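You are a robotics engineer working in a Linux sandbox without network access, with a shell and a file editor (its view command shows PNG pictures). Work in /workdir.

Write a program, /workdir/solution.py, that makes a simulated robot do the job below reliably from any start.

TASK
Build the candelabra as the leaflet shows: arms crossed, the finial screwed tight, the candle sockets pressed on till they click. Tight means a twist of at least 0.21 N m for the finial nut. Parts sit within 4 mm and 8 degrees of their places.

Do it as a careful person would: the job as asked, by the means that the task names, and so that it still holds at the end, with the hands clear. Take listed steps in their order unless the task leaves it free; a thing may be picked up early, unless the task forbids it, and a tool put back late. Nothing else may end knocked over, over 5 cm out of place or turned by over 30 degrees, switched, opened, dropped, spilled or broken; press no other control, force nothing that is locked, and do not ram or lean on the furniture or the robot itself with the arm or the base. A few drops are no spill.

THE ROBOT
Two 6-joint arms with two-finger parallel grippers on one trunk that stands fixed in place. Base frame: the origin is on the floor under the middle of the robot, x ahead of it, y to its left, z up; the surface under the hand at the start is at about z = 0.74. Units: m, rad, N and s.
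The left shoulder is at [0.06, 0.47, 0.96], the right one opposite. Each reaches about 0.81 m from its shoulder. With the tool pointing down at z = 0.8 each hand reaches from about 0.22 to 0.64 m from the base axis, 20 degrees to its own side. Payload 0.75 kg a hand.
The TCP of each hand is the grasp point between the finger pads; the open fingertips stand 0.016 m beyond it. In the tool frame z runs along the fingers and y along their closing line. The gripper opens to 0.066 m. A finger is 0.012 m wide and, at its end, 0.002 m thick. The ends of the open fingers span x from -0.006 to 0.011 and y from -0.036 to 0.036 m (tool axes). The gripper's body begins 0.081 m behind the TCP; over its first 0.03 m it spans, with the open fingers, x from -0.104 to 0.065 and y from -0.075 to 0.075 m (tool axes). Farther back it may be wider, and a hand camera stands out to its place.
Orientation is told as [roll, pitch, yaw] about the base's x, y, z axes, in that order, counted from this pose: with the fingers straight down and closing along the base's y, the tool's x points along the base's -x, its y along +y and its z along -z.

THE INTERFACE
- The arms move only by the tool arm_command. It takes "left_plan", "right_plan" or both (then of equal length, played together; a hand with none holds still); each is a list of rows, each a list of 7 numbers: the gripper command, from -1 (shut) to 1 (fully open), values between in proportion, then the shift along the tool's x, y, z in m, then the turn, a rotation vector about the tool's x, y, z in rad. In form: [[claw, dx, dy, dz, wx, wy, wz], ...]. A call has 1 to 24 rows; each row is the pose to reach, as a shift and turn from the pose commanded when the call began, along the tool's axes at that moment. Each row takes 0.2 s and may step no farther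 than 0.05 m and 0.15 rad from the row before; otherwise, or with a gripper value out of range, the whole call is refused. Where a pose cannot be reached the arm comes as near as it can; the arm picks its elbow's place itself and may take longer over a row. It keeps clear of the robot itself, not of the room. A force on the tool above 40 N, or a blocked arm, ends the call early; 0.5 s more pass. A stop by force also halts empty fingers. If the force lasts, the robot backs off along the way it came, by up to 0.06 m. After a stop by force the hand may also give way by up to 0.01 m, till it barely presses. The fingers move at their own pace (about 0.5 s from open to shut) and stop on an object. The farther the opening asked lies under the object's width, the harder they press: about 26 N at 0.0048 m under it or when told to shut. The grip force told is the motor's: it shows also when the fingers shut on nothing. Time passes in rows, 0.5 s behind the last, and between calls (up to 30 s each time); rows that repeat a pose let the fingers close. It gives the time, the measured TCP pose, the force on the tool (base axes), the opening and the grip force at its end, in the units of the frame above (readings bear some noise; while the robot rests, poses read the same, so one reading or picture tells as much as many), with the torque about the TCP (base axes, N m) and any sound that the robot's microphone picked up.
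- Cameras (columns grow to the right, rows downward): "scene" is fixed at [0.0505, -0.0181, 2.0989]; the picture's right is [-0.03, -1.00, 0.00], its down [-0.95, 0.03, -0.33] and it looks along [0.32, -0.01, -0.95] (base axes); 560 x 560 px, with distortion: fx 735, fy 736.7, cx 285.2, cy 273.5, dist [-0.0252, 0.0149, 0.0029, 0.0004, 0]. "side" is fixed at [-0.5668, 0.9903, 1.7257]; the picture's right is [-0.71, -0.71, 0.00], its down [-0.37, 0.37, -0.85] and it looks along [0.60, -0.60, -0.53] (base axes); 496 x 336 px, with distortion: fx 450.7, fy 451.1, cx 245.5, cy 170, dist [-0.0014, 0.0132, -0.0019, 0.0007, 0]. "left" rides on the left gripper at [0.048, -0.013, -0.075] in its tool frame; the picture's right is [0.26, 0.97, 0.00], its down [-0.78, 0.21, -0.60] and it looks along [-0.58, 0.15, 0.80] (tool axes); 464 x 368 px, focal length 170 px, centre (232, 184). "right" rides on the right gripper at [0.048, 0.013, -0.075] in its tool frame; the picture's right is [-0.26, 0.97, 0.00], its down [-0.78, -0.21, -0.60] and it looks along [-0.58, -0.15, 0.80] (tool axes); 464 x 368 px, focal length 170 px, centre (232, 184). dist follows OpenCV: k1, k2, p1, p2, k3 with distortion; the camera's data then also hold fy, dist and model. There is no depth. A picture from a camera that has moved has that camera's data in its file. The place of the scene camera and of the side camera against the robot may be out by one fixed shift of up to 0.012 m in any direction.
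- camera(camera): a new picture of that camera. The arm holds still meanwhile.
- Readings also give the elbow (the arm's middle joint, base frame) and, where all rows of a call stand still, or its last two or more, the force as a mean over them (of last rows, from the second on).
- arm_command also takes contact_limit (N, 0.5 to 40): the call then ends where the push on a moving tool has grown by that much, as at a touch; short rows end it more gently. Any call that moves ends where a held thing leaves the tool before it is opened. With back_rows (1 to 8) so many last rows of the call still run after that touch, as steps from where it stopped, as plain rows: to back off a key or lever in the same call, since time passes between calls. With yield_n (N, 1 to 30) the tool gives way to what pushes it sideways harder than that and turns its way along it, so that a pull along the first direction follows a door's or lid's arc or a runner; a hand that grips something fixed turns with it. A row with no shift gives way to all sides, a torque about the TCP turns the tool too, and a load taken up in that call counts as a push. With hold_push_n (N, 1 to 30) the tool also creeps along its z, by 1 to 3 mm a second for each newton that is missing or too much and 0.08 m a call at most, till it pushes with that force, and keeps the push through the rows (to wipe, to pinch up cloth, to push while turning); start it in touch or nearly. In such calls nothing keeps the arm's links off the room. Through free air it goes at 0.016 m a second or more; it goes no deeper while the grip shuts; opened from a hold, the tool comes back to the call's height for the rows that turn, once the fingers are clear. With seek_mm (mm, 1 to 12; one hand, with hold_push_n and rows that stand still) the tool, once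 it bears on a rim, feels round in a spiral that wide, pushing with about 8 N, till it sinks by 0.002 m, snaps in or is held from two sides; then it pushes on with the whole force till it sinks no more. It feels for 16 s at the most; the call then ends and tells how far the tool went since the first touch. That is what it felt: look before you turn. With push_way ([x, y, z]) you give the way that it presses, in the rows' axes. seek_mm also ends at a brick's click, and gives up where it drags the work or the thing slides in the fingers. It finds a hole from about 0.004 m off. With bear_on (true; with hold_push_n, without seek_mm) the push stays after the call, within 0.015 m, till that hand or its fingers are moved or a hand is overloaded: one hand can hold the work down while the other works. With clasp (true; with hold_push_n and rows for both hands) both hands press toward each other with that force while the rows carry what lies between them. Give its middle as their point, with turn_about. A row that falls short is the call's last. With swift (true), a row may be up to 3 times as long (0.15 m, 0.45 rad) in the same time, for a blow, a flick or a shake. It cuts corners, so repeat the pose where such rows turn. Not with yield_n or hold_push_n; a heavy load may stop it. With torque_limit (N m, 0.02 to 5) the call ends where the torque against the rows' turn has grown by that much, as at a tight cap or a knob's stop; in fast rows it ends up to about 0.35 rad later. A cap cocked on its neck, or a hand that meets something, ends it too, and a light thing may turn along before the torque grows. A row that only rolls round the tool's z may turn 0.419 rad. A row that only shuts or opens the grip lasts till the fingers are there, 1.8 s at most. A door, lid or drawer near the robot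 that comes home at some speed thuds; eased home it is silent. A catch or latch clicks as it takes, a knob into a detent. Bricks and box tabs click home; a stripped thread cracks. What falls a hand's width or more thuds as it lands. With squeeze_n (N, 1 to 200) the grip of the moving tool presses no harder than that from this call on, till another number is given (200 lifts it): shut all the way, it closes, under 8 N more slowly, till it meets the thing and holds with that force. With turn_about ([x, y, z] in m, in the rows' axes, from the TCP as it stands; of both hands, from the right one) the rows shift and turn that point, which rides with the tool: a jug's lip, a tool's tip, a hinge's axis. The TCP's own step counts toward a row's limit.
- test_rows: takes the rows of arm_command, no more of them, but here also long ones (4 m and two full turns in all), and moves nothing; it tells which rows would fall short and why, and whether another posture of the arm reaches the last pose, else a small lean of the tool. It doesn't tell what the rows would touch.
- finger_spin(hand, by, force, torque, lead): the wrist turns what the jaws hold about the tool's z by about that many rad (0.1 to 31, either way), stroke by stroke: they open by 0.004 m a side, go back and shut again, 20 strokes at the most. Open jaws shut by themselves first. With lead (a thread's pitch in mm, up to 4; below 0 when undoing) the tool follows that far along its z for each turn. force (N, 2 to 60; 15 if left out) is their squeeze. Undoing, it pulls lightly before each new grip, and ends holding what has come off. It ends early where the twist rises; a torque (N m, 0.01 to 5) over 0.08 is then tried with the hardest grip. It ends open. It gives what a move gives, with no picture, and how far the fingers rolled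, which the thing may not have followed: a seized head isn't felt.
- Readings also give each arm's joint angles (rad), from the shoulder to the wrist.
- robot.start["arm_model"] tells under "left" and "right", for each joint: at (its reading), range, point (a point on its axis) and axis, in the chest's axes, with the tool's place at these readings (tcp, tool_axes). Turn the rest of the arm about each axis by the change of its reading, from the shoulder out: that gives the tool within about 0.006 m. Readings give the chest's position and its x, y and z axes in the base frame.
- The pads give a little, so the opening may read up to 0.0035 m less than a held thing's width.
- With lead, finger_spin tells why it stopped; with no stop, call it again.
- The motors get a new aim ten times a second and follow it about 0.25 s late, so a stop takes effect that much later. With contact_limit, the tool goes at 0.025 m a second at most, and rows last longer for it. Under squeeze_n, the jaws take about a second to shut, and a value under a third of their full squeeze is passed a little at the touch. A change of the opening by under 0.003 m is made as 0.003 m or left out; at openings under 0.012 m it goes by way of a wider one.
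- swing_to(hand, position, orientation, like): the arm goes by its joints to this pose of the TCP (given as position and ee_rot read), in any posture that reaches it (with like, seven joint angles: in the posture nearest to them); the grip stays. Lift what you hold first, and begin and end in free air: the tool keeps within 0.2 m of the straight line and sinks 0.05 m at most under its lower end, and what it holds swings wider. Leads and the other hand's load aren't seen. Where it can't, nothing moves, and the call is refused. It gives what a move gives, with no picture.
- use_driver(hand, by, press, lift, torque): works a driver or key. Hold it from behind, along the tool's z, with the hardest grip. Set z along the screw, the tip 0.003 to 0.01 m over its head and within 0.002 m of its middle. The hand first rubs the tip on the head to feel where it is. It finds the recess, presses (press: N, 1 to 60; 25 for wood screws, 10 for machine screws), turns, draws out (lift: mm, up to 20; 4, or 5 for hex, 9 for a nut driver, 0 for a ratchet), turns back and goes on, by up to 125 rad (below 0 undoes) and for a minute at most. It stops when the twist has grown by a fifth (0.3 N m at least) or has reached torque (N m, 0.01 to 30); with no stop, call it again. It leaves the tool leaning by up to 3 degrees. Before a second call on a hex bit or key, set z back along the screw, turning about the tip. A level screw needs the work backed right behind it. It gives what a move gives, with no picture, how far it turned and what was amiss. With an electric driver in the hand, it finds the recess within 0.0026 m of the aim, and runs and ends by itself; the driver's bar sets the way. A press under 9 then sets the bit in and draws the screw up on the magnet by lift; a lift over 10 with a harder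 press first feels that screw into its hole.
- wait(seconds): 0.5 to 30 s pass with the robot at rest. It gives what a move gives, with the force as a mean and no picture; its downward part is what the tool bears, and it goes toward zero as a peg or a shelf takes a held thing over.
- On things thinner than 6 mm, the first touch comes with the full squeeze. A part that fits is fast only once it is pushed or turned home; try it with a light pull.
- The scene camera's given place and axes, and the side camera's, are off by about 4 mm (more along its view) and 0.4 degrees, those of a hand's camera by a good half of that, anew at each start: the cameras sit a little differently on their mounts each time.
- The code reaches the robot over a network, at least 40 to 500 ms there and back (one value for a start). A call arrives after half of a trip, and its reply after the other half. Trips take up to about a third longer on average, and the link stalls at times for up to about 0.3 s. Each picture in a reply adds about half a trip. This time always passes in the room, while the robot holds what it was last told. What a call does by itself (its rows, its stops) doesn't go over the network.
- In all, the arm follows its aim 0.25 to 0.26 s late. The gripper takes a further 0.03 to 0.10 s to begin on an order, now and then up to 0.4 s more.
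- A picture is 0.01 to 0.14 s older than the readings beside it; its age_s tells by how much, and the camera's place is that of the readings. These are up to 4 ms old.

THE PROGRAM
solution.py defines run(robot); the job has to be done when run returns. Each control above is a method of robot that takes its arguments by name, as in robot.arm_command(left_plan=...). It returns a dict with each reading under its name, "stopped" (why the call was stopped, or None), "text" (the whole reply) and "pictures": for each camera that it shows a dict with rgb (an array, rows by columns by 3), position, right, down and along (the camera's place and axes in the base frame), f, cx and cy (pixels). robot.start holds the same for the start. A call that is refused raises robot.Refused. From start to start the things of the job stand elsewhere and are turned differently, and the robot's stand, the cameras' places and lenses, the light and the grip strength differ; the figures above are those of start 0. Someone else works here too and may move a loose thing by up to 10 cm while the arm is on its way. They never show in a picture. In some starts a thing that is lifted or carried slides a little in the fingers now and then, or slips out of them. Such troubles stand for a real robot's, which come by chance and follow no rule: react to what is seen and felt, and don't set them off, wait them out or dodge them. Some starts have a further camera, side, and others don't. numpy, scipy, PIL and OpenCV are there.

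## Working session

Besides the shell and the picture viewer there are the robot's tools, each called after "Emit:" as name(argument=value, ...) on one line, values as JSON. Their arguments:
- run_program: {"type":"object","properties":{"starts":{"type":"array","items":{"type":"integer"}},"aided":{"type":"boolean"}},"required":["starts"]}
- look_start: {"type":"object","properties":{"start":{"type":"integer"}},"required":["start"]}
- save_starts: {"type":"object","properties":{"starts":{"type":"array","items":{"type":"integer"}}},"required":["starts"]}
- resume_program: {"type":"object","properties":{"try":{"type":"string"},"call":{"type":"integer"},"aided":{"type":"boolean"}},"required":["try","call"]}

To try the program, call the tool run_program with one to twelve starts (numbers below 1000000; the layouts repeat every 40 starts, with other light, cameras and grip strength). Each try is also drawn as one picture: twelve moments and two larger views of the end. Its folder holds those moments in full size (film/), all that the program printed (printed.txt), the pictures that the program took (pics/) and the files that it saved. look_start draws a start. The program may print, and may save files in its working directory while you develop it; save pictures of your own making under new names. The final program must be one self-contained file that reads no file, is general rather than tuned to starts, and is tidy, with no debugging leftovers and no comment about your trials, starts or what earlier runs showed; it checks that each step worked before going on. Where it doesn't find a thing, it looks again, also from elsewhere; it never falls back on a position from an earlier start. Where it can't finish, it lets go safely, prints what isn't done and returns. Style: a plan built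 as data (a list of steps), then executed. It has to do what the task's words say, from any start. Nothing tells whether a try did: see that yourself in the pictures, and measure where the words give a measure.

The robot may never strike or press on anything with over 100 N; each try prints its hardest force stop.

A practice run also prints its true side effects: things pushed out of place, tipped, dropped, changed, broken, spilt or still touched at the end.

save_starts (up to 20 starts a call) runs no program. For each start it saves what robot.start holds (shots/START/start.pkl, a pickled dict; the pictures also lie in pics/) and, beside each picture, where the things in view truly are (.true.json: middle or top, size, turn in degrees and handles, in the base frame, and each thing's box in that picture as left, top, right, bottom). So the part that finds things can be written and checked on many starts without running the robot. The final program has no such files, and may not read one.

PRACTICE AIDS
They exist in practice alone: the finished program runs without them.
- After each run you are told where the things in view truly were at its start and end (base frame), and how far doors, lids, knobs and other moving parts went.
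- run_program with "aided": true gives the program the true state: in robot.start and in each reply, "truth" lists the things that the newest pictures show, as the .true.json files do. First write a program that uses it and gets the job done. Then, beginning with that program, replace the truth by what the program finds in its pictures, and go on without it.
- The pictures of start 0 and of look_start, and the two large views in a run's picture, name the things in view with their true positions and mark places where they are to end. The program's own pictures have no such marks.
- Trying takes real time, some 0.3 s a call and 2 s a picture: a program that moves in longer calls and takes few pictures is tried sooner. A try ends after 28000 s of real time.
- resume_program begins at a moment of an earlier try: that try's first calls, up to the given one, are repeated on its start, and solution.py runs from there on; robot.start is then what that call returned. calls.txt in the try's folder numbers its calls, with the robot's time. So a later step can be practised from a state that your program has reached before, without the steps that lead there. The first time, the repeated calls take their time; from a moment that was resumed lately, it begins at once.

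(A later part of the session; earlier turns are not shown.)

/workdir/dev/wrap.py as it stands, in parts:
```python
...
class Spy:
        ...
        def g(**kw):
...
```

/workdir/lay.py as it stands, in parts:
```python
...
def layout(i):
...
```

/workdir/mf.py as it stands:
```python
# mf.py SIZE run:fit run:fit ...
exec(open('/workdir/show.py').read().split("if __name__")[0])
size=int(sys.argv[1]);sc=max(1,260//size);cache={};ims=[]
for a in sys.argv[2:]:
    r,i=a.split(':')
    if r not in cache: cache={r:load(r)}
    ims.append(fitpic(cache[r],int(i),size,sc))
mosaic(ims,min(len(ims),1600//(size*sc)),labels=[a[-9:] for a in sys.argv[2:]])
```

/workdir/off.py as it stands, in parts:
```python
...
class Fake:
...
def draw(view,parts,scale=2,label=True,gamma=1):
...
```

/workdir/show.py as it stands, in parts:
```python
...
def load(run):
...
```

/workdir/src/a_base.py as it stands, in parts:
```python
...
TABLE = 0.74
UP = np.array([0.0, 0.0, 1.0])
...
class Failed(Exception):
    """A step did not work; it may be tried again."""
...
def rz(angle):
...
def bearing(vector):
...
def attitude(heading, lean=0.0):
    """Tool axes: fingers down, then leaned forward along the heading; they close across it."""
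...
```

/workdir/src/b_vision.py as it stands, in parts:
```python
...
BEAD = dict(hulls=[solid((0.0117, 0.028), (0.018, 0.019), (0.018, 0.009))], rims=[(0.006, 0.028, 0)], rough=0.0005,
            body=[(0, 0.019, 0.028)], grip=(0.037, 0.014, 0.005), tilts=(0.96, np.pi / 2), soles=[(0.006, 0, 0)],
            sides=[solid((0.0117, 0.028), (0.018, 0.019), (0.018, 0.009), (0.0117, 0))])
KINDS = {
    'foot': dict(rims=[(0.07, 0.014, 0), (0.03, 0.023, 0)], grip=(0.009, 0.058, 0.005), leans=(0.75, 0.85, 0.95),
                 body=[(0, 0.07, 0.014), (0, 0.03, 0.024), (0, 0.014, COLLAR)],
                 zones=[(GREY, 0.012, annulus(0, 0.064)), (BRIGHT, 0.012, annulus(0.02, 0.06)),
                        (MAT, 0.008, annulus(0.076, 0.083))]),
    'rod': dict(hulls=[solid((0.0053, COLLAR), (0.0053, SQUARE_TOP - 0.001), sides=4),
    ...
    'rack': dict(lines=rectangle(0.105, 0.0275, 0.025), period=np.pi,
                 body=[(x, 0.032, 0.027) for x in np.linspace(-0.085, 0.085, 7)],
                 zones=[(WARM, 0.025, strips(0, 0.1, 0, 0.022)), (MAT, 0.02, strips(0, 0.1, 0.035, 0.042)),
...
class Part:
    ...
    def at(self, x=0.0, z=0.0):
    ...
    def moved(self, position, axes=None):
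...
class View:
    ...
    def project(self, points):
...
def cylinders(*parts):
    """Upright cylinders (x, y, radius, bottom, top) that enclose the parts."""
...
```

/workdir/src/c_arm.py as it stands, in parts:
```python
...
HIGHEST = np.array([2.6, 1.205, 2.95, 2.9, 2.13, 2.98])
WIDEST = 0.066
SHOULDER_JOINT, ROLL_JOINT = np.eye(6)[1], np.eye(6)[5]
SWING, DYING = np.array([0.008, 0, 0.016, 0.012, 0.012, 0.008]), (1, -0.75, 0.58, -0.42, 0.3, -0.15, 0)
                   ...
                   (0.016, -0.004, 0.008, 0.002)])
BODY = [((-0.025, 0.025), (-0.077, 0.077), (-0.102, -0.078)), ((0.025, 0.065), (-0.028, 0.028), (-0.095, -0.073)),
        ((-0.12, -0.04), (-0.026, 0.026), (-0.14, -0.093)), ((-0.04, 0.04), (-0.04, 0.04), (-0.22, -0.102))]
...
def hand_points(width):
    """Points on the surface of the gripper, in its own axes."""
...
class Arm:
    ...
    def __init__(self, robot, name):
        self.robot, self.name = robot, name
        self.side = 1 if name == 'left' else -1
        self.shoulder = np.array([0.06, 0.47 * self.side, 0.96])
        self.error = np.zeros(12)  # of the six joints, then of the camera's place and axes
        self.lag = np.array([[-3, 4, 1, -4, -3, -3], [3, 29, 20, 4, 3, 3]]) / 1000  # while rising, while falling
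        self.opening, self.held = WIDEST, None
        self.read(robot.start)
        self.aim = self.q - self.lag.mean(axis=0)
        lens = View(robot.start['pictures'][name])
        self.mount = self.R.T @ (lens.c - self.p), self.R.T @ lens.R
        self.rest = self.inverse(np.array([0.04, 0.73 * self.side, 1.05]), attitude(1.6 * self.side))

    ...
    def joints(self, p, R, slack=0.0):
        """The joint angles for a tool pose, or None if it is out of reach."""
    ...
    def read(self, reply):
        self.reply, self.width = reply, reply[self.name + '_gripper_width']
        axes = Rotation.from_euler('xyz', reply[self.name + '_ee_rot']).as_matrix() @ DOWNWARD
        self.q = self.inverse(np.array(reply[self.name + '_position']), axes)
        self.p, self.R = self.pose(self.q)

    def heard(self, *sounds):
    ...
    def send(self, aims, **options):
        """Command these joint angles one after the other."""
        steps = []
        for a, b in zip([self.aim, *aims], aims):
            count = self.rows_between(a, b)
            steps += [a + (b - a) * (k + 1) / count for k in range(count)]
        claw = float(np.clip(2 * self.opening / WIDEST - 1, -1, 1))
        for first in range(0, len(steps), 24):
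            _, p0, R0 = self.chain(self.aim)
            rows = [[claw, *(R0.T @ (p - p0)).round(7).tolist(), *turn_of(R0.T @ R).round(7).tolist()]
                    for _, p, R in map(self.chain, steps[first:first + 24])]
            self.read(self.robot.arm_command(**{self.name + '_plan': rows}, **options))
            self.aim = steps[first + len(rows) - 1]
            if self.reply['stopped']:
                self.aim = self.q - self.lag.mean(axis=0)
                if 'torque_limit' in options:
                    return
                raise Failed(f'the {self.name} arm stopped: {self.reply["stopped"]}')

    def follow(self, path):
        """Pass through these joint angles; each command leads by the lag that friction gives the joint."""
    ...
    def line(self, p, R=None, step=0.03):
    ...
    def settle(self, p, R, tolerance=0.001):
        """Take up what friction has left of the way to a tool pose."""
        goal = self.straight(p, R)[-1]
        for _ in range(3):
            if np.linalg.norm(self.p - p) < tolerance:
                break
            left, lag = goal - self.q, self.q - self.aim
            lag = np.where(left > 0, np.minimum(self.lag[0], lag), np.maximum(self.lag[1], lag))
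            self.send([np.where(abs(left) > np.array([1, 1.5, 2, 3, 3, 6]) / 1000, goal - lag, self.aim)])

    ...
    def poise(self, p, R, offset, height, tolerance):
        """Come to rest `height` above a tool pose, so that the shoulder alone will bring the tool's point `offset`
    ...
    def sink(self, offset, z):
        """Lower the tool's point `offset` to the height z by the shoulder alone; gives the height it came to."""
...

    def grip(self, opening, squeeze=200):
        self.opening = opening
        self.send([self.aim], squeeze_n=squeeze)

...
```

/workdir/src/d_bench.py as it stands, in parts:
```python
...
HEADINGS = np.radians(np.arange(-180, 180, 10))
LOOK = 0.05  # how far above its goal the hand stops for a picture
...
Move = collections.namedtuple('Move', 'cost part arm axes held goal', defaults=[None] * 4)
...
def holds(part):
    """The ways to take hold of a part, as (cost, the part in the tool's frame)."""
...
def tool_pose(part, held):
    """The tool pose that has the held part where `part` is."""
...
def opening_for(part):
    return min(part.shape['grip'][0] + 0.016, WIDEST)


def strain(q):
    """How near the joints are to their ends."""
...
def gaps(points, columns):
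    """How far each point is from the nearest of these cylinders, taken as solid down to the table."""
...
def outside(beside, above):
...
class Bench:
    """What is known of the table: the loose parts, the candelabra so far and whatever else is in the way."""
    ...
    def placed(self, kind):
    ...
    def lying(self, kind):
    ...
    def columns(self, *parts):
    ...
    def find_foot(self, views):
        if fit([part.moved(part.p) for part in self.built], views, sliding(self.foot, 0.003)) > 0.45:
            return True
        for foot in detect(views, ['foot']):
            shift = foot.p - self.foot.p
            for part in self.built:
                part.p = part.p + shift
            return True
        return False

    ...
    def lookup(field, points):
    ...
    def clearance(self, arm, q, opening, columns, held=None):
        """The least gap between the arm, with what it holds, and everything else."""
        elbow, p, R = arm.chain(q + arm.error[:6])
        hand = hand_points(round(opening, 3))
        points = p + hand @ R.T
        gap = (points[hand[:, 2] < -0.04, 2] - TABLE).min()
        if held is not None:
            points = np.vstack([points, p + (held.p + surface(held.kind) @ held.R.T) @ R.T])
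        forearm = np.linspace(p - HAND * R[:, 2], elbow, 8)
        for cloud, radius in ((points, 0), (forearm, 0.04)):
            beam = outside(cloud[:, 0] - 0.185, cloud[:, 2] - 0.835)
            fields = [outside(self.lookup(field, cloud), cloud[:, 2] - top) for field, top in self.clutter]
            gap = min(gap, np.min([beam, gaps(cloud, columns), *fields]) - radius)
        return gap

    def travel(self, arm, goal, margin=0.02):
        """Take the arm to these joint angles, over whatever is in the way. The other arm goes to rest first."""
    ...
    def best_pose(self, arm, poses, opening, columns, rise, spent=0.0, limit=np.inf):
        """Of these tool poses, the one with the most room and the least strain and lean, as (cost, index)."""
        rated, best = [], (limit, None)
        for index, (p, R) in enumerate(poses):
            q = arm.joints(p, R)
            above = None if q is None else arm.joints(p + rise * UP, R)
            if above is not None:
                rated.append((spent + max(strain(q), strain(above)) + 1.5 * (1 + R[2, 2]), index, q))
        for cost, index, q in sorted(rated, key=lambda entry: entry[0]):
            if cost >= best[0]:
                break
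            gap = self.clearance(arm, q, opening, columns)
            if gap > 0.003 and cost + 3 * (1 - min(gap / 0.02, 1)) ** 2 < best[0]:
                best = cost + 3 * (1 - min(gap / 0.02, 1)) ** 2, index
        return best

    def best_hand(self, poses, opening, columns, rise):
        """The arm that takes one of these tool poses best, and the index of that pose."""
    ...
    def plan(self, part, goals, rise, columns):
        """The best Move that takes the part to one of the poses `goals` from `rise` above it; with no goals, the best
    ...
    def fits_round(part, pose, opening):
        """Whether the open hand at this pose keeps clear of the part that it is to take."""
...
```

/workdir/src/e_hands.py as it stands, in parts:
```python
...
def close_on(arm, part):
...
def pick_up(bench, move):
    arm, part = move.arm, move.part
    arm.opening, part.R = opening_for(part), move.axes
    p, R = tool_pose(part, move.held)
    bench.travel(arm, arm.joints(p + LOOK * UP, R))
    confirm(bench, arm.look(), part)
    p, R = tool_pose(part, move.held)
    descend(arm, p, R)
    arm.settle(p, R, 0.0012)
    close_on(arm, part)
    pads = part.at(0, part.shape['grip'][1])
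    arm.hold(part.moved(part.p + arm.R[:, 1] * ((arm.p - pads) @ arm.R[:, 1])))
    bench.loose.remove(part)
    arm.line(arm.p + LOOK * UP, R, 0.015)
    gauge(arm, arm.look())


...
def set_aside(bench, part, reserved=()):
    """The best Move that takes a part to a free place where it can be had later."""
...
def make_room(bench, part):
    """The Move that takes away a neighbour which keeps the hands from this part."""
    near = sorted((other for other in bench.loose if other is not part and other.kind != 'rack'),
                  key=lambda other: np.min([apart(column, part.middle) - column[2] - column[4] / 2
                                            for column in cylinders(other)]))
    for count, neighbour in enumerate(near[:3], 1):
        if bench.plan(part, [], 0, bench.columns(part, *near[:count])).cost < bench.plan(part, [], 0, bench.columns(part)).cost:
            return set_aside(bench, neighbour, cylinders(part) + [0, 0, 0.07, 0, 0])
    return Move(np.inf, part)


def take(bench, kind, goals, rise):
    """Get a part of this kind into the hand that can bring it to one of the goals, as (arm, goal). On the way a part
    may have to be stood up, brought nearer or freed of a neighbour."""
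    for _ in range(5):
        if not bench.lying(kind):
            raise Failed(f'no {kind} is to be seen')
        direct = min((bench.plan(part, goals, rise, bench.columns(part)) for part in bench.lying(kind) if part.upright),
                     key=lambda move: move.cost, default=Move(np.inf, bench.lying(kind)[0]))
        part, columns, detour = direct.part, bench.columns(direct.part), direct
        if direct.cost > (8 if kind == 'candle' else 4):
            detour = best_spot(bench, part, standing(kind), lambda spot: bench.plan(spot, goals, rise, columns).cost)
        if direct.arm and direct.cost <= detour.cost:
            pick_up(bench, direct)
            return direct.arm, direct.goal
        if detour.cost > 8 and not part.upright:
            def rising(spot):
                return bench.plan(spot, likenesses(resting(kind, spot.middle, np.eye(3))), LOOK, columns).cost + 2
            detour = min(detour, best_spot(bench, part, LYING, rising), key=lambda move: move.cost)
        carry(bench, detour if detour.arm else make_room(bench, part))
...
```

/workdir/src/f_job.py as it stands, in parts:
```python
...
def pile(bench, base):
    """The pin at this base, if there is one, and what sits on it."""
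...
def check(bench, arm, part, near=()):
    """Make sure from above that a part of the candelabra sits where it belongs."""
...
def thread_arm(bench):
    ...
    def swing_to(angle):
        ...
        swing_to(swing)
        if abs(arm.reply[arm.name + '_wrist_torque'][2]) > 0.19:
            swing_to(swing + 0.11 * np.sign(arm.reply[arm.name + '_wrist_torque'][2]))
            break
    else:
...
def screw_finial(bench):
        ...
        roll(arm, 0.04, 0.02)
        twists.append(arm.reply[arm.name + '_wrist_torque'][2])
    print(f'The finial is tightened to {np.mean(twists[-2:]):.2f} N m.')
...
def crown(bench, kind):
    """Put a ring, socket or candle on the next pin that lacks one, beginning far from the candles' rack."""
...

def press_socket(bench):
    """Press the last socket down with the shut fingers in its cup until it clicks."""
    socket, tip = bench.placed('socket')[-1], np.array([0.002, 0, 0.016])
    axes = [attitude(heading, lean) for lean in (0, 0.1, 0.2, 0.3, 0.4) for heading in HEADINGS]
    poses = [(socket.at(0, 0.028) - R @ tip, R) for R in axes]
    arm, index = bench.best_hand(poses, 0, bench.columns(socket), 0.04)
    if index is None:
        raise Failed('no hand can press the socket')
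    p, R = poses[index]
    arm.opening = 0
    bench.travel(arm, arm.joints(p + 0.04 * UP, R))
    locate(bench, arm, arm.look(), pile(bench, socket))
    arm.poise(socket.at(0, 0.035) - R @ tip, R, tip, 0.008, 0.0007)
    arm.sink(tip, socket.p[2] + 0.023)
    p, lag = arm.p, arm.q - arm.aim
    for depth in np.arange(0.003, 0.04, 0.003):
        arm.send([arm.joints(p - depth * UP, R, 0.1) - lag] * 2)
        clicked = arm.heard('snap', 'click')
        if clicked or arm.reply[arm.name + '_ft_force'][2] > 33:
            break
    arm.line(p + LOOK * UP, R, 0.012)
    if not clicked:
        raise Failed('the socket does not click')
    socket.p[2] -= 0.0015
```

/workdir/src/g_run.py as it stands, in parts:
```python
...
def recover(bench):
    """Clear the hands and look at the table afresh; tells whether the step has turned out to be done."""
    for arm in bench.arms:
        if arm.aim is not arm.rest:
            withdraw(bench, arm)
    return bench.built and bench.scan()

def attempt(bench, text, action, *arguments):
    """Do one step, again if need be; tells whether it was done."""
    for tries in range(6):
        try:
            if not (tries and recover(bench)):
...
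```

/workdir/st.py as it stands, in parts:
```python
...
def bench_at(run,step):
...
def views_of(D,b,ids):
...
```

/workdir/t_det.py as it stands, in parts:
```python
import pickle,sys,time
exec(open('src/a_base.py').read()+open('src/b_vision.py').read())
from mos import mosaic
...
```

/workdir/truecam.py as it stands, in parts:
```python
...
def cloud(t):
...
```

```bash
cd /workdir; python mf.py 65 046_start2:242 046_start2:253 046_start2:264 046_start2:275 046_start5:250 046_start5:261 046_start5:272 046_start8:235 046_start8:246 046_start8:257 046_start6:219 046_start6:231
```

```text
(no output)
```

View /workdir/v/m.png

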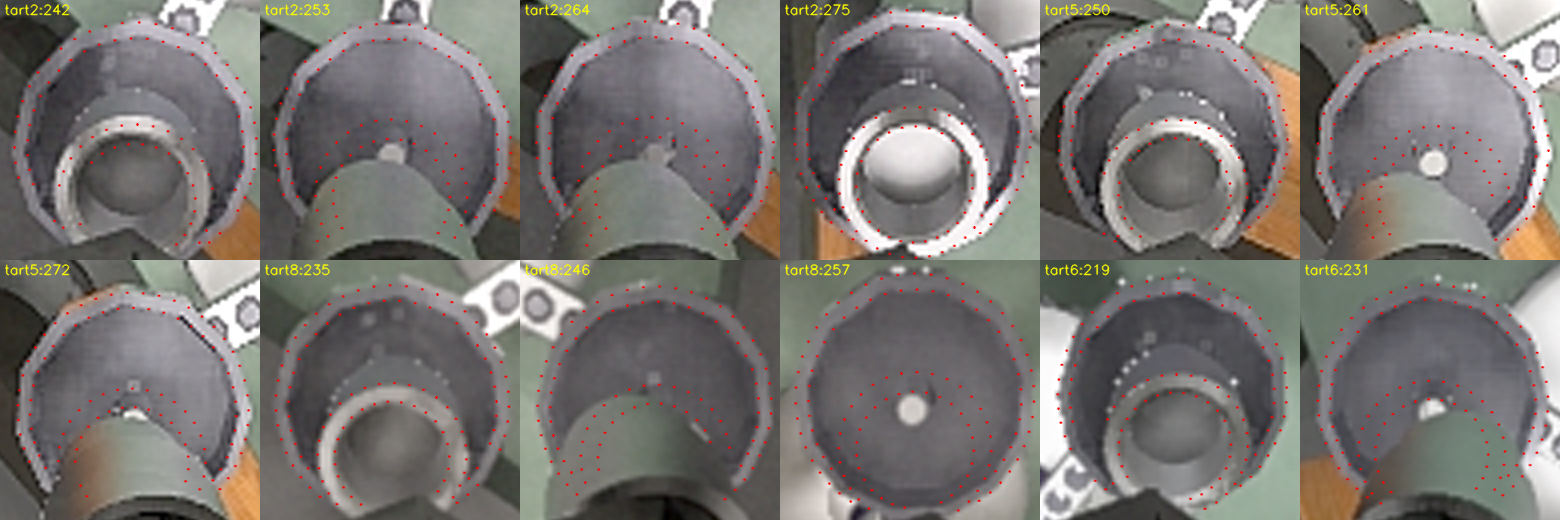

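```bash
cd /workdir; cat > ed.py <<'E'
def sub(f,a,b,n=1):
    f={'a':'src/a_base.py','b':'src/b_vision.py','c':'src/c_arm.py','d':'src/d_bench.py','e':'src/e_hands.py','f':'src/f_job.py','g':'src/g_run.py'}.get(f,f)
    s=open(f).read(); assert s.count(a)>=1,(f,a); assert n==0 or s.count(a)==n,(f,a,s.count(a)); open(f,'w').write(s.replace(a,b))
def between(f,a,b,new):
    f={'a':'src/a_base.py','b':'src/b_vision.py','c':'src/c_arm.py','d':'src/d_bench.py','e':'src/e_hands.py','f':'src/f_job.py','g':'src/g_run.py'}.get(f,f)
    s=open(f).read(); i=s.index(a); j=s.index(b,i) if b else len(s); open(f,'w').write(s[:i]+new+s[j:])
E
python - <<'E'
from ed import *
sub('c',"((0.025, 0.065), (-0.028, 0.028), (-0.095, -0.073))","((0.025, 0.065), (-0.028, 0.028), (-0.102, -0.081))")
sub('c',"WIDEST = 0.066\n","STIFFNESS = np.array([250, 300, 250, 70, 70, 15])\nWIDEST = 0.066\nTOUCH = 4.0  # the upward force that tells a touch from the joints' friction\n")
sub('c',"        self.opening, self.held = WIDEST, None\n","        self.opening, self.held = WIDEST, None\n        self.balks = []  # postures in which the present step has failed\n")
sub('c',"""        self.reply, self.width = reply, reply[self.name + '_gripper_width']
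""","""        self.reply, self.width = reply, reply[self.name + '_gripper_width']
        self.push, self.twist = reply[self.name + '_ft_force'][2], reply[self.name + '_wrist_torque'][2]
""")
sub('c',"""            self.aim = steps[first + len(rows) - 1]
            if self.reply['stopped']:
                self.aim = self.q - self.lag.mean(axis=0)
                if 'torque_limit' in options:
                    return
                raise Failed(f'the {self.name} arm stopped: {self.reply["stopped"]}')
""","""            self.aim = steps[first + len(rows) - 1]
            short = 'out of reach' in self.reply['text'] and 'squeeze_n' not in options
            if short or self.reply['stopped']:
                self.aim = self.q - self.lag.mean(axis=0)
                if 'torque_limit' in options:
                    return
                raise Failed(self.reply['stopped'] or f'the {self.name} arm fell short of its goal')
""")
sub('c',"            if np.linalg.norm(self.p - p) < tolerance:\n","            if np.linalg.norm(self.p - p) < tolerance or self.push > TOUCH:\n")
sub('c',"""    def grip(self, opening""",'''    def compliance(self, offset):
        """How far each joint's command has to lead for a newton of downward push at the tool's point `offset`."""
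        heights = np.array([(p + R @ offset)[2] for p, R in map(self.pose, [self.q, *(self.q + 0.001 * np.eye(6))])])
        return (heights[0] - heights[1:]) / 0.001 / STIFFNESS

    def grip(self, opening''')
sub('b',"grip=(0.037, 0.014, 0.005)","grip=(0.037, 0.014, 0.008)")
sub('b',"body=[(x, 0.032, 0.027) for x in np.linspace(-0.085, 0.085, 7)]","body=[(x, 0.031, 0.0255) for x in np.linspace(-0.085, 0.085, 8)]")
sub('d',"""            beam = outside(cloud[:, 0] - 0.185, cloud[:, 2] - 0.835)
            fields = [outside(self.lookup(field, cloud), cloud[:, 2] - top) for field, top in self.clutter]
            gap = min(gap, np.min([beam, gaps(cloud, columns), *fields]) - radius)
        return gap
""","""            beam = outside(cloud[:, 0] - 0.185, cloud[:, 2] - 0.835)
            fields = [outside(self.lookup(field, cloud), cloud[:, 2] - top) for field, top in self.clutter]
            gap = min(gap, np.min([beam, gaps(cloud, columns), *fields]) - radius)
        plinth = outside(abs(points - arm.shoulder)[:, :2].max(axis=1) - 0.108, points[:, 2] - arm.shoulder[2])
        return min(gap, plinth.min())
""")
sub('d',"""                rated.append((spent + max(strain(q), strain(above)) + 1.5 * (1 + R[2, 2]), index, q))
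""","""                balks = sum(abs(q - balk).max() < 0.4 for balk in arm.balks)
                rated.append((spent + max(strain(q), strain(above)) + 1.5 * (1 + R[2, 2]) + balks, index, q))
""")
sub('e',"""    arm.settle(p, R, 0.0012)
    close_on(arm, part)
""","""    arm.settle(p, R, 0.0012)
    if arm.push > TOUCH:
        arm.line(arm.p + 0.0015 * UP)
    close_on(arm, part)
""")
between('e',"    for count, neighbour in enumerate(near[:3], 1):","    return Move(np.inf, part)\n\n\ndef take","""    for count in (1, 2, 3, 4):
        cost, group = min(((bench.plan(part, [], 0, bench.columns(part, *group)).cost, group)
                           for group in itertools.combinations(near[:4], count)),
                          key=lambda option: option[0], default=(np.inf, ()))
        if cost < bench.plan(part, [], 0, bench.columns(part)).cost - 0.5:
            return min((set_aside(bench, neighbour, cylinders(part) + [0, 0, 0.12, 0, 0]) for neighbour in group),
                       key=lambda move: move.cost)
""")
sub('e',"    for _ in range(5):\n        if not bench.lying(kind)","    for _ in range(8):\n        if not bench.lying(kind)")
sub('f',"""        if abs(arm.reply[arm.name + '_wrist_torque'][2]) > 0.19:
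            swing_to(swing + 0.11 * np.sign(arm.reply[arm.name + '_wrist_torque'][2]))
""","""        if abs(arm.twist) > 0.19:
            swing_to(swing + 0.11 * np.sign(arm.twist))
""")
sub('f',"twists.append(arm.reply[arm.name + '_wrist_torque'][2])","twists.append(arm.twist)")
between('f',"def press_socket",None,'''def press_socket(bench):
    """Press the last socket straight down, with both fingertips on its rim, until it clicks."""
    socket, opening = bench.placed('socket')[-1], 0.022
    ways = [(np.array([0.007 if lean else 0.002, 0, 0.016]), attitude(heading, lean))
            for lean in (0, 0.1, 0.2, 0.3, 0.4) for heading in HEADINGS]
    poses = [(socket.at(0, 0.035) - R @ tip, R) for tip, R in ways]
    arm, index = bench.best_hand(poses, opening, bench.columns(socket), 0.035)
    if index is None:
        raise Failed('no hand can press the socket')
    (tip, R), arm.opening = ways[index], opening
    bench.travel(arm, arm.joints(poses[index][0] + 0.035 * UP, R))
    check(bench, arm, socket, pile(bench, socket))
    arm.poise(socket.at(0, 0.035) - R @ tip, R, tip, 0.009, 0.0006)
    arm.sink(tip, socket.p[2] + 0.035)
    start, lead = arm.aim, arm.compliance(tip)
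    for force in np.arange(4, 37, 3):
        arm.send([start + force * lead] * 2)
        clicked = arm.heard('snap', 'click')
        if clicked or arm.push > 26:
            break
    arm.send([start])
    arm.line(arm.p + LOOK * UP, R, 0.012)
    if not clicked:
        raise Failed('the socket does not click')
    socket.p[2] -= 0.0015
''')
sub('g',"""            return True
        except (Failed, bench.robot.Refused) as trouble:
            print(f'Could not {text}: {trouble}.')
""","""            return True
        except (Failed, bench.robot.Refused) as trouble:
            print(f'Could not {text}: {trouble}.')
            for arm in bench.arms:
                arm.balks.append(arm.q)
""")
sub('g',"""    for tries in range(6):
""","""    for arm in bench.arms:
        arm.balks = []
    for tries in range(6):
""")
E
cat > t.py <<'E'
exec(open('/workdir/st.py').read())
b=bench_at('046_start9',13)
def carry(bench,move):
    print('  carry',move.part.kind,move.part.p[:2],move.arm and move.arm.name,'%.2f'%move.cost,move.goal and move.goal.p,'%.1f'%(time.time()-t))
    bench.loose.remove(move.part);bench.loose.append(move.goal)
def pick_up(bench,move): print('pick',move.cost);raise SystemExit
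t=time.time();crown(b,'ring')
E
python t.py; sed -i 's/if "hard"//' an3.py; ./mk.py dev from=runs/046_start6:17 stop=22
```

```text
  carry ring [ 0.6487 -0.0639] None inf None 0.9
resume at call 612 351964Traceback (most recent call last):
  File "/workdir/t.py", line 7, in <module>
    t=time.time();crown(b,'ring')
                  ~~~~~^^^^^^^^^^
  File "<string>", line 1719, in crown
  File "<string>", line 1358, in take
  File "<string>", line 917, in lying
AttributeError: 'NoneType' object has no attribute 'kind'
```

```bash
cd /workdir; cat > t1.py <<'E'
exec(open('/workdir/st.py').read())
b=bench_at('046_start9',13)
ring,=b.lying('ring');c=b.lying('candle');arm=b.arms[1]
for ex in ([],c):
  res=[]
  for lean in (.6,.7,.78,.85):
    KINDS['ring']['leans']=(lean,)
    (_,held),=holds(ring)
    for h in HEADINGS:
        p,R=tool_pose(ring.moved(ring.p,rz(h)),held);q=arm.joints(p,R)
        if q is not None:
            pts=p+hand_points(.066)@R.T;g=gaps(pts,b.columns(ring,*ex))
            res.append((b.clearance(arm,q,.066,b.columns(ring,*ex))*1e3,lean,np.degrees(h),arm.joints(p+LOOK*UP,R) is not None,*q[1:3],g.min()*1e3,*hand_points(.066)[g.argmin()]))
  print(np.array(sorted(res)[::-1][:8]))
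E
python t1.py
```

```text
[[-3.5185  0.7    40.      1.      1.1875  0.7564 -3.5185  0.065   0.0093 -0.102 ]
 [-5.1398  0.78   30.      1.      1.1467  0.8817 -5.1398  0.025   0.0385 -0.09  ]
 [-5.6154  0.78   40.      1.      1.1478  0.8795 -5.6154  0.04    0.02   -0.1217]
 [-6.014   0.7    30.      1.      1.1863  0.7588 -6.014   0.065  -0.0093 -0.102 ]
 [-6.2913  0.85   50.      1.      1.155   0.9037 -6.2913  0.0083  0.0578 -0.078 ]
 [-7.7859  0.78   20.      1.      1.1732  0.8263 -7.7859  0.02    0.02   -0.102 ]
 [-7.9808  0.78   50.      1.      1.1766  0.8191 -7.9808  0.028   0.06   -0.064 ]
 [-8.9661  0.85   20.      1.      1.1517  0.9106 -8.9661  0.025   0.0193 -0.09  ]]
[[ 0.2481  0.78   20.      1.      1.1732  0.8263  0.2481  0.0196  0.0495 -0.022 ]
 [-0.5902  0.7    30.      1.      1.1863  0.7588 -0.5902  0.0196  0.0495 -0.022 ]
 [-1.3166  0.78   30.      1.      1.1467  0.8817 -1.3166  0.0196  0.0495 -0.022 ]
 [-1.9089  0.7    40.      1.      1.1875  0.7564 -1.9089  0.0196  0.0495 -0.022 ]
 [-2.2997  0.78   50.      1.      1.1766  0.8191 -2.2997  0.0196  0.0495 -0.022 ]
 [-2.3046  0.85   20.      1.      1.1517  0.9106 -2.3046  0.065  -0.028  -0.081 ]
 [-2.3555  0.85   50.      1.      1.155   0.9037 -2.3555  0.0196  0.0495 -0.022 ]
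 [-4.6433  0.78   40.      1.      1.1478  0.8795 -4.6433  0.0196  0.0495 -0.022 ]]
```

Emit:
resume_program(try="runs/046_start6", call=612, aided=true)

```text
start 6: the program ran to its end; ended at 1083 s after 89 calls; force stops 1, the hardest at 40 N; side effects: none; picture: runs/051_start6/film.png
truly, at the start (base frame, m): candelabra foot middle [0.491, -0.027, 0.824], turned 175.0 degrees; faceted bead middle [0.575, 0.323, 0.754], turned 111.0 degrees; gem spacer middle [0.381, 0.356, 0.746], turned -124.0 degrees; faceted bead middle [0.252, 0.059, 0.754], turned -24.0 degrees; candelabra arm middle [0.426, 0.084, 0.763], turned 2.0 degrees; faceted bead middle [0.261, 0.288, 0.754], turned 49.0 degrees; candelabra arm middle [0.557, 0.21, 0.763], turned 167.0 degrees; drip ring middle [0.255, -0.081, 0.747], turned -73.0 degrees; taper candle middle [0.49, -0.177, 0.8], turned -99.0 degrees; drip ring middle [0.327, -0.469, 0.747], turned -84.0 degrees; taper candle middle [0.482, -0.228, 0.8], turned -99.0 degrees; drip ring middle [0.317, -0.263, 0.747], turned -83.0 degrees; taper candle middle [0.473, -0.279, 0.8], turned -99.0 degrees; drip ring middle [0.58, -0.254, 0.747], turned 91.0 degrees; taper candle middle [0.465, -0.33, 0.8], turned -99.0 degrees; finial nut middle [0.375, 0.221, 0.755], turned -147.0 degrees
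truly, at the end (base frame, m): candelabra foot middle [0.324, -0.016, 0.824], turned 136.0 degrees; faceted bead middle [0.323, -0.016, 0.788], turned 72.0 degrees; gem spacer middle [0.324, -0.016, 0.808], turned 65.0 degrees; faceted bead middle [0.324, -0.016, 0.829], turned -134.0 degrees; candelabra arm middle [0.324, -0.016, 0.866], turned -44.0 degrees; faceted bead middle [0.325, -0.016, 0.871], turned 166.0 degrees; candelabra arm middle [0.324, -0.016, 0.908], turned 45.0 degrees; drip ring middle [0.256, 0.05, 0.882], turned 109.0 degrees; taper candle middle [0.49, -0.177, 0.8], turned -99.0 degrees; drip ring middle [0.392, -0.082, 0.882], turned 56.0 degrees; taper candle middle [0.482, -0.228, 0.8], turned -99.0 degrees; drip ring middle [0.391, 0.052, 0.924], turned 157.0 degrees; taper candle middle [0.473, -0.279, 0.8], turned -99.0 degrees; drip ring middle [0.257, -0.084, 0.924], turned 31.0 degrees; taper candle middle [0.465, -0.33, 0.8], turned -99.0 degrees; finial nut middle [0.324, -0.016, 0.921], turned -134.0 degrees
[701 1083s] The candelabra is built.
[686 1061s] == step 21 press socket 4 until it clicks real 53
end real 63
```

```bash
cd /workdir; python an3.py 051; python - <<'E'
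from ed import *
sub('b',"body=[(x, 0.031, 0.0255) for x in np.linspace(-0.085, 0.085, 8)]","body=[(x, 0.0275, 0.025) for x in np.linspace(-0.088, 0.088, 11)]")
sub('d',"min(part.shape['grip'][0] + 0.016, WIDEST)","min(part.shape['grip'][0] + 0.016, 0.064)")
E
python t.py; cat > t1.py <<'E'
exec(open('/workdir/st.py').read())
for i in (26,30,39):
    b=Bench(Fake(0));b.clutter=[(np.ones((1,1)),0)]
    T=layout(i);c=[Part('candle',[*t['centre'][:2],TABLE+.006]) for t in T if t['name']=='taper candle']
    P=np.array([x.p for x in c]);d=P[P[:,1].argmax()]-P[P[:,1].argmin()]
    rack=Part('rack',[*P.mean(0)[:2],TABLE],rz(bearing(d)))
    p=Part('socket',[*{26:(.6855,-.1942),30:(.638,-.0254),39:(.6017,-.0015)}[i],TABLE])
    print(i,b.plan(p,[],0,cylinders(rack,*c)).cost,b.plan(p,[],0,cylinders(rack)).cost,b.plan(p,[],0,cylinders()).cost)
E
python t1.py
```

```text
051_start6 625 l no  [0.2597 0.0472 0.9164] d [ 0.2 -0.2 -1.4] end [ 0.2 -0.2 -1.4] hd -180 ln 0.00 F [-0.7, 1.2, 3.3] n 6
051_start6 663 r no  [ 0.3953 -0.0892  0.9182] d [-0.2 -0.8 -2.7] end [-0.2 -0.8 -2.7] hd -180 ln 0.00 F [-2.2, -3.0, 1.0] n 6
051_start6 694 r no  [ 0.2604 -0.0896  0.9593] d [-0.2  0.  -2.1] end [-0.2  0.  -2.1] hd -180 ln 0.00 F [-0.7, -2.6, 1.6] n 7
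  carry ring [ 0.6487 -0.0639] None inf None 0.9
26 inf 0.6467658063722341 0.6467658063722341
30 inf 2.7561708386297417 1.942677167405142
39 inf 1.3715190141297497 1.3715190141297497Traceback (most recent call last):
  File "/workdir/t.py", line 7, in <module>
    t=time.time();crown(b,'ring')
                  ~~~~~^^^^^^^^^^
  File "<string>", line 1719, in crown
  File "<string>", line 1358, in take
  File "<string>", line 917, in lying
AttributeError: 'NoneType' object has no attribute 'kind'
```

```bash
cd /workdir; cat > t1.py <<'E'
exec(open('/workdir/st.py').read())
b=bench_at('046_start9',13)
ring,=b.lying('ring');c=b.lying('candle');arm=b.arms[1]
print([x.p[:2] for x in c])
for k in range(5):
    for g in itertools.combinations(range(4),k): print(g,'%.2f'%b.plan(ring,[],0,b.columns(ring,*[c[i] for i in g])).cost,end='; ')
print()
for x in c: print(b.plan(x,[],0,b.columns(x)).cost, set_aside(b,x,cylinders(ring)+[0,0,.12,0,0]).cost)
for lean in (.7,.78):
    KINDS['ring']['leans']=(lean,)
    (_,held),=holds(ring)
    for h in np.radians([20,30,40]):
        p,R=tool_pose(ring.moved(ring.p,rz(h)),held);q=arm.joints(p,R);print(lean,h,b.clearance(arm,q,.064,b.columns(ring,*c)),b.fits_round(ring,(p,R),.064))
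E
python t1.py
```

```text
[array([ 0.5367, -0.1799]), array([ 0.5468, -0.1289]), array([ 0.5569, -0.0779]), array([ 0.567 , -0.0269])]
() inf; (0,) inf; (1,) inf; (2,) inf; (3,) inf; (0, 1) inf; (0, 2) inf; (0, 3) inf; (1, 2) inf; (1, 3) inf; (2, 3) inf; (0, 1, 2) inf; (0, 1, 3) inf; (0, 2, 3) inf; (1, 2, 3) inf; (0, 1, 2, 3) inf; 
0.011066993147458895 0.01346190519927259
0.11859263693710763 0.13663436708185325
1.0900905672304075 1.244507299034282
0.8424511403626794 1.3329767528112004Traceback (most recent call last):
  File "/workdir/t1.py", line 13, in <module>
    p,R=tool_pose(ring.moved(ring.p,rz(h)),held);q=arm.joints(p,R);print(lean,h,b.clearance(arm,q,.064,b.columns(ring,*c)),b.fits_round(ring,(p,R),.064))
                                                                                ~~~~~~~~~~~^^^^^^^^^^^^^^^^^^^^^^^^^^^^^^^
  File "<string>", line 1085, in clearance
TypeError: unsupported operand type(s) for +: 'NoneType' and 'float'
```

```bash
cd /workdir; sed -i 's/;print(lean,h,b.clearance(arm,q,.064/;q is None or print(lean,h,b.clearance(arm,q,.064/; s/^for k in range(5)/for k in range(0)/; s/^for x in c: print/for x in []: print/; s/b.fits_round(ring,(p,R),.064))/b.fits_round(ring,(p,R),.064),gaps(p+hand_points(.064)@R.T,b.columns(ring,*c)).min(),hand_points(.064)[gaps(p+hand_points(.064)@R.T,b.columns(ring,*c)).argmin()])/' t1.py; python t1.py; python show.py 046_start9 views 20 >/dev/null; python - <<'E'
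exec(open('/workdir/st.py').read())
D=load('046_start9');b=bench_at('046_start9',13)
i=[k for k,v in enumerate(D['views']) if v['h']=='scene'][-1]
v,=views_of(D,b,[i]);im=draw(v,b.loose,5,False);u=(v.project(b.lying('ring')[0].p)*5).astype(int)
cv2.imwrite('v/m.png',im[u[1]-150:u[1]+400,u[0]-300:u[0]+500]);print(b.lying('rack')[0].p,np.degrees(b.lying('rack')[0].yaw))
E
```

```text
[array([ 0.5367, -0.1799]), array([ 0.5468, -0.1289]), array([ 0.5569, -0.0779]), array([ 0.567 , -0.0269])]

0.7 0.5235987755982988 0.0014999661115922096 True 0.0014999661115922096 [ 0.0196  0.0485 -0.022 ]
0.7 0.6981317007977318 0.0011468405134065981 True 0.0011468405134066016 [ 0.0196  0.0485 -0.022 ]
0.78 0.3490658503988659 0.0028556891532718343 True 0.0028556891532718343 [ 0.0238  0.0537 -0.036 ]
0.78 0.5235987755982988 0.0009115772918640956 True 0.0009115772918641858 [ 0.0196  0.0485 -0.022 ]
0.78 0.6981317007977318 0.0005182394617175637 True 0.0005182394617173382 [ 0.0196  0.0485 -0.022 ]
[ 0.5519 -0.1034  0.74  ] 78.79833451524937
```

View /workdir/v/m.png

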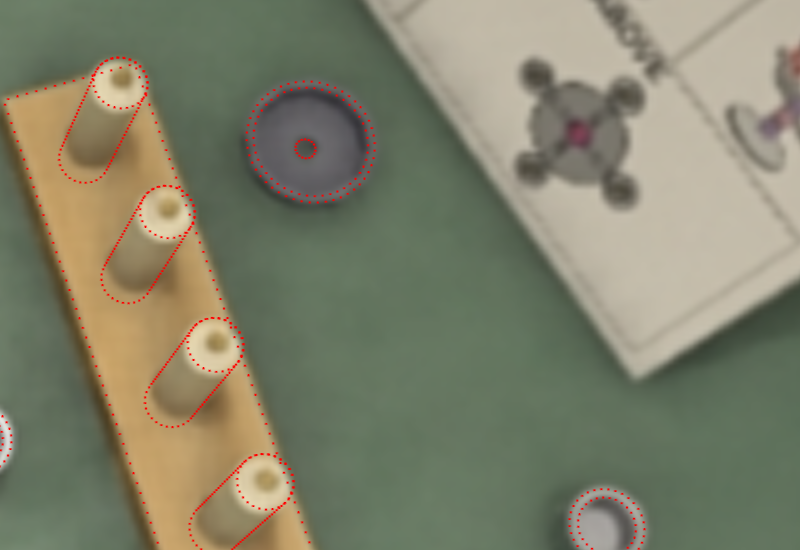

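```bash
cd /workdir && wc -l src/*.py && ls runs | tail -20
```

```text
   70 src/a_base.py
  433 src/b_vision.py
  312 src/c_arm.py
  386 src/d_bench.py
  172 src/e_hands.py
  378 src/f_job.py
   68 src/g_run.py
 1819 total
042_start0
043_start0
044_start1
044_start2
044_start3
044_start4
045_start3
046_start1
046_start2
046_start4
046_start5
046_start6
046_start7
046_start8
046_start9
047_start4
048_start9
049_start9
050_start9
051_start6
```

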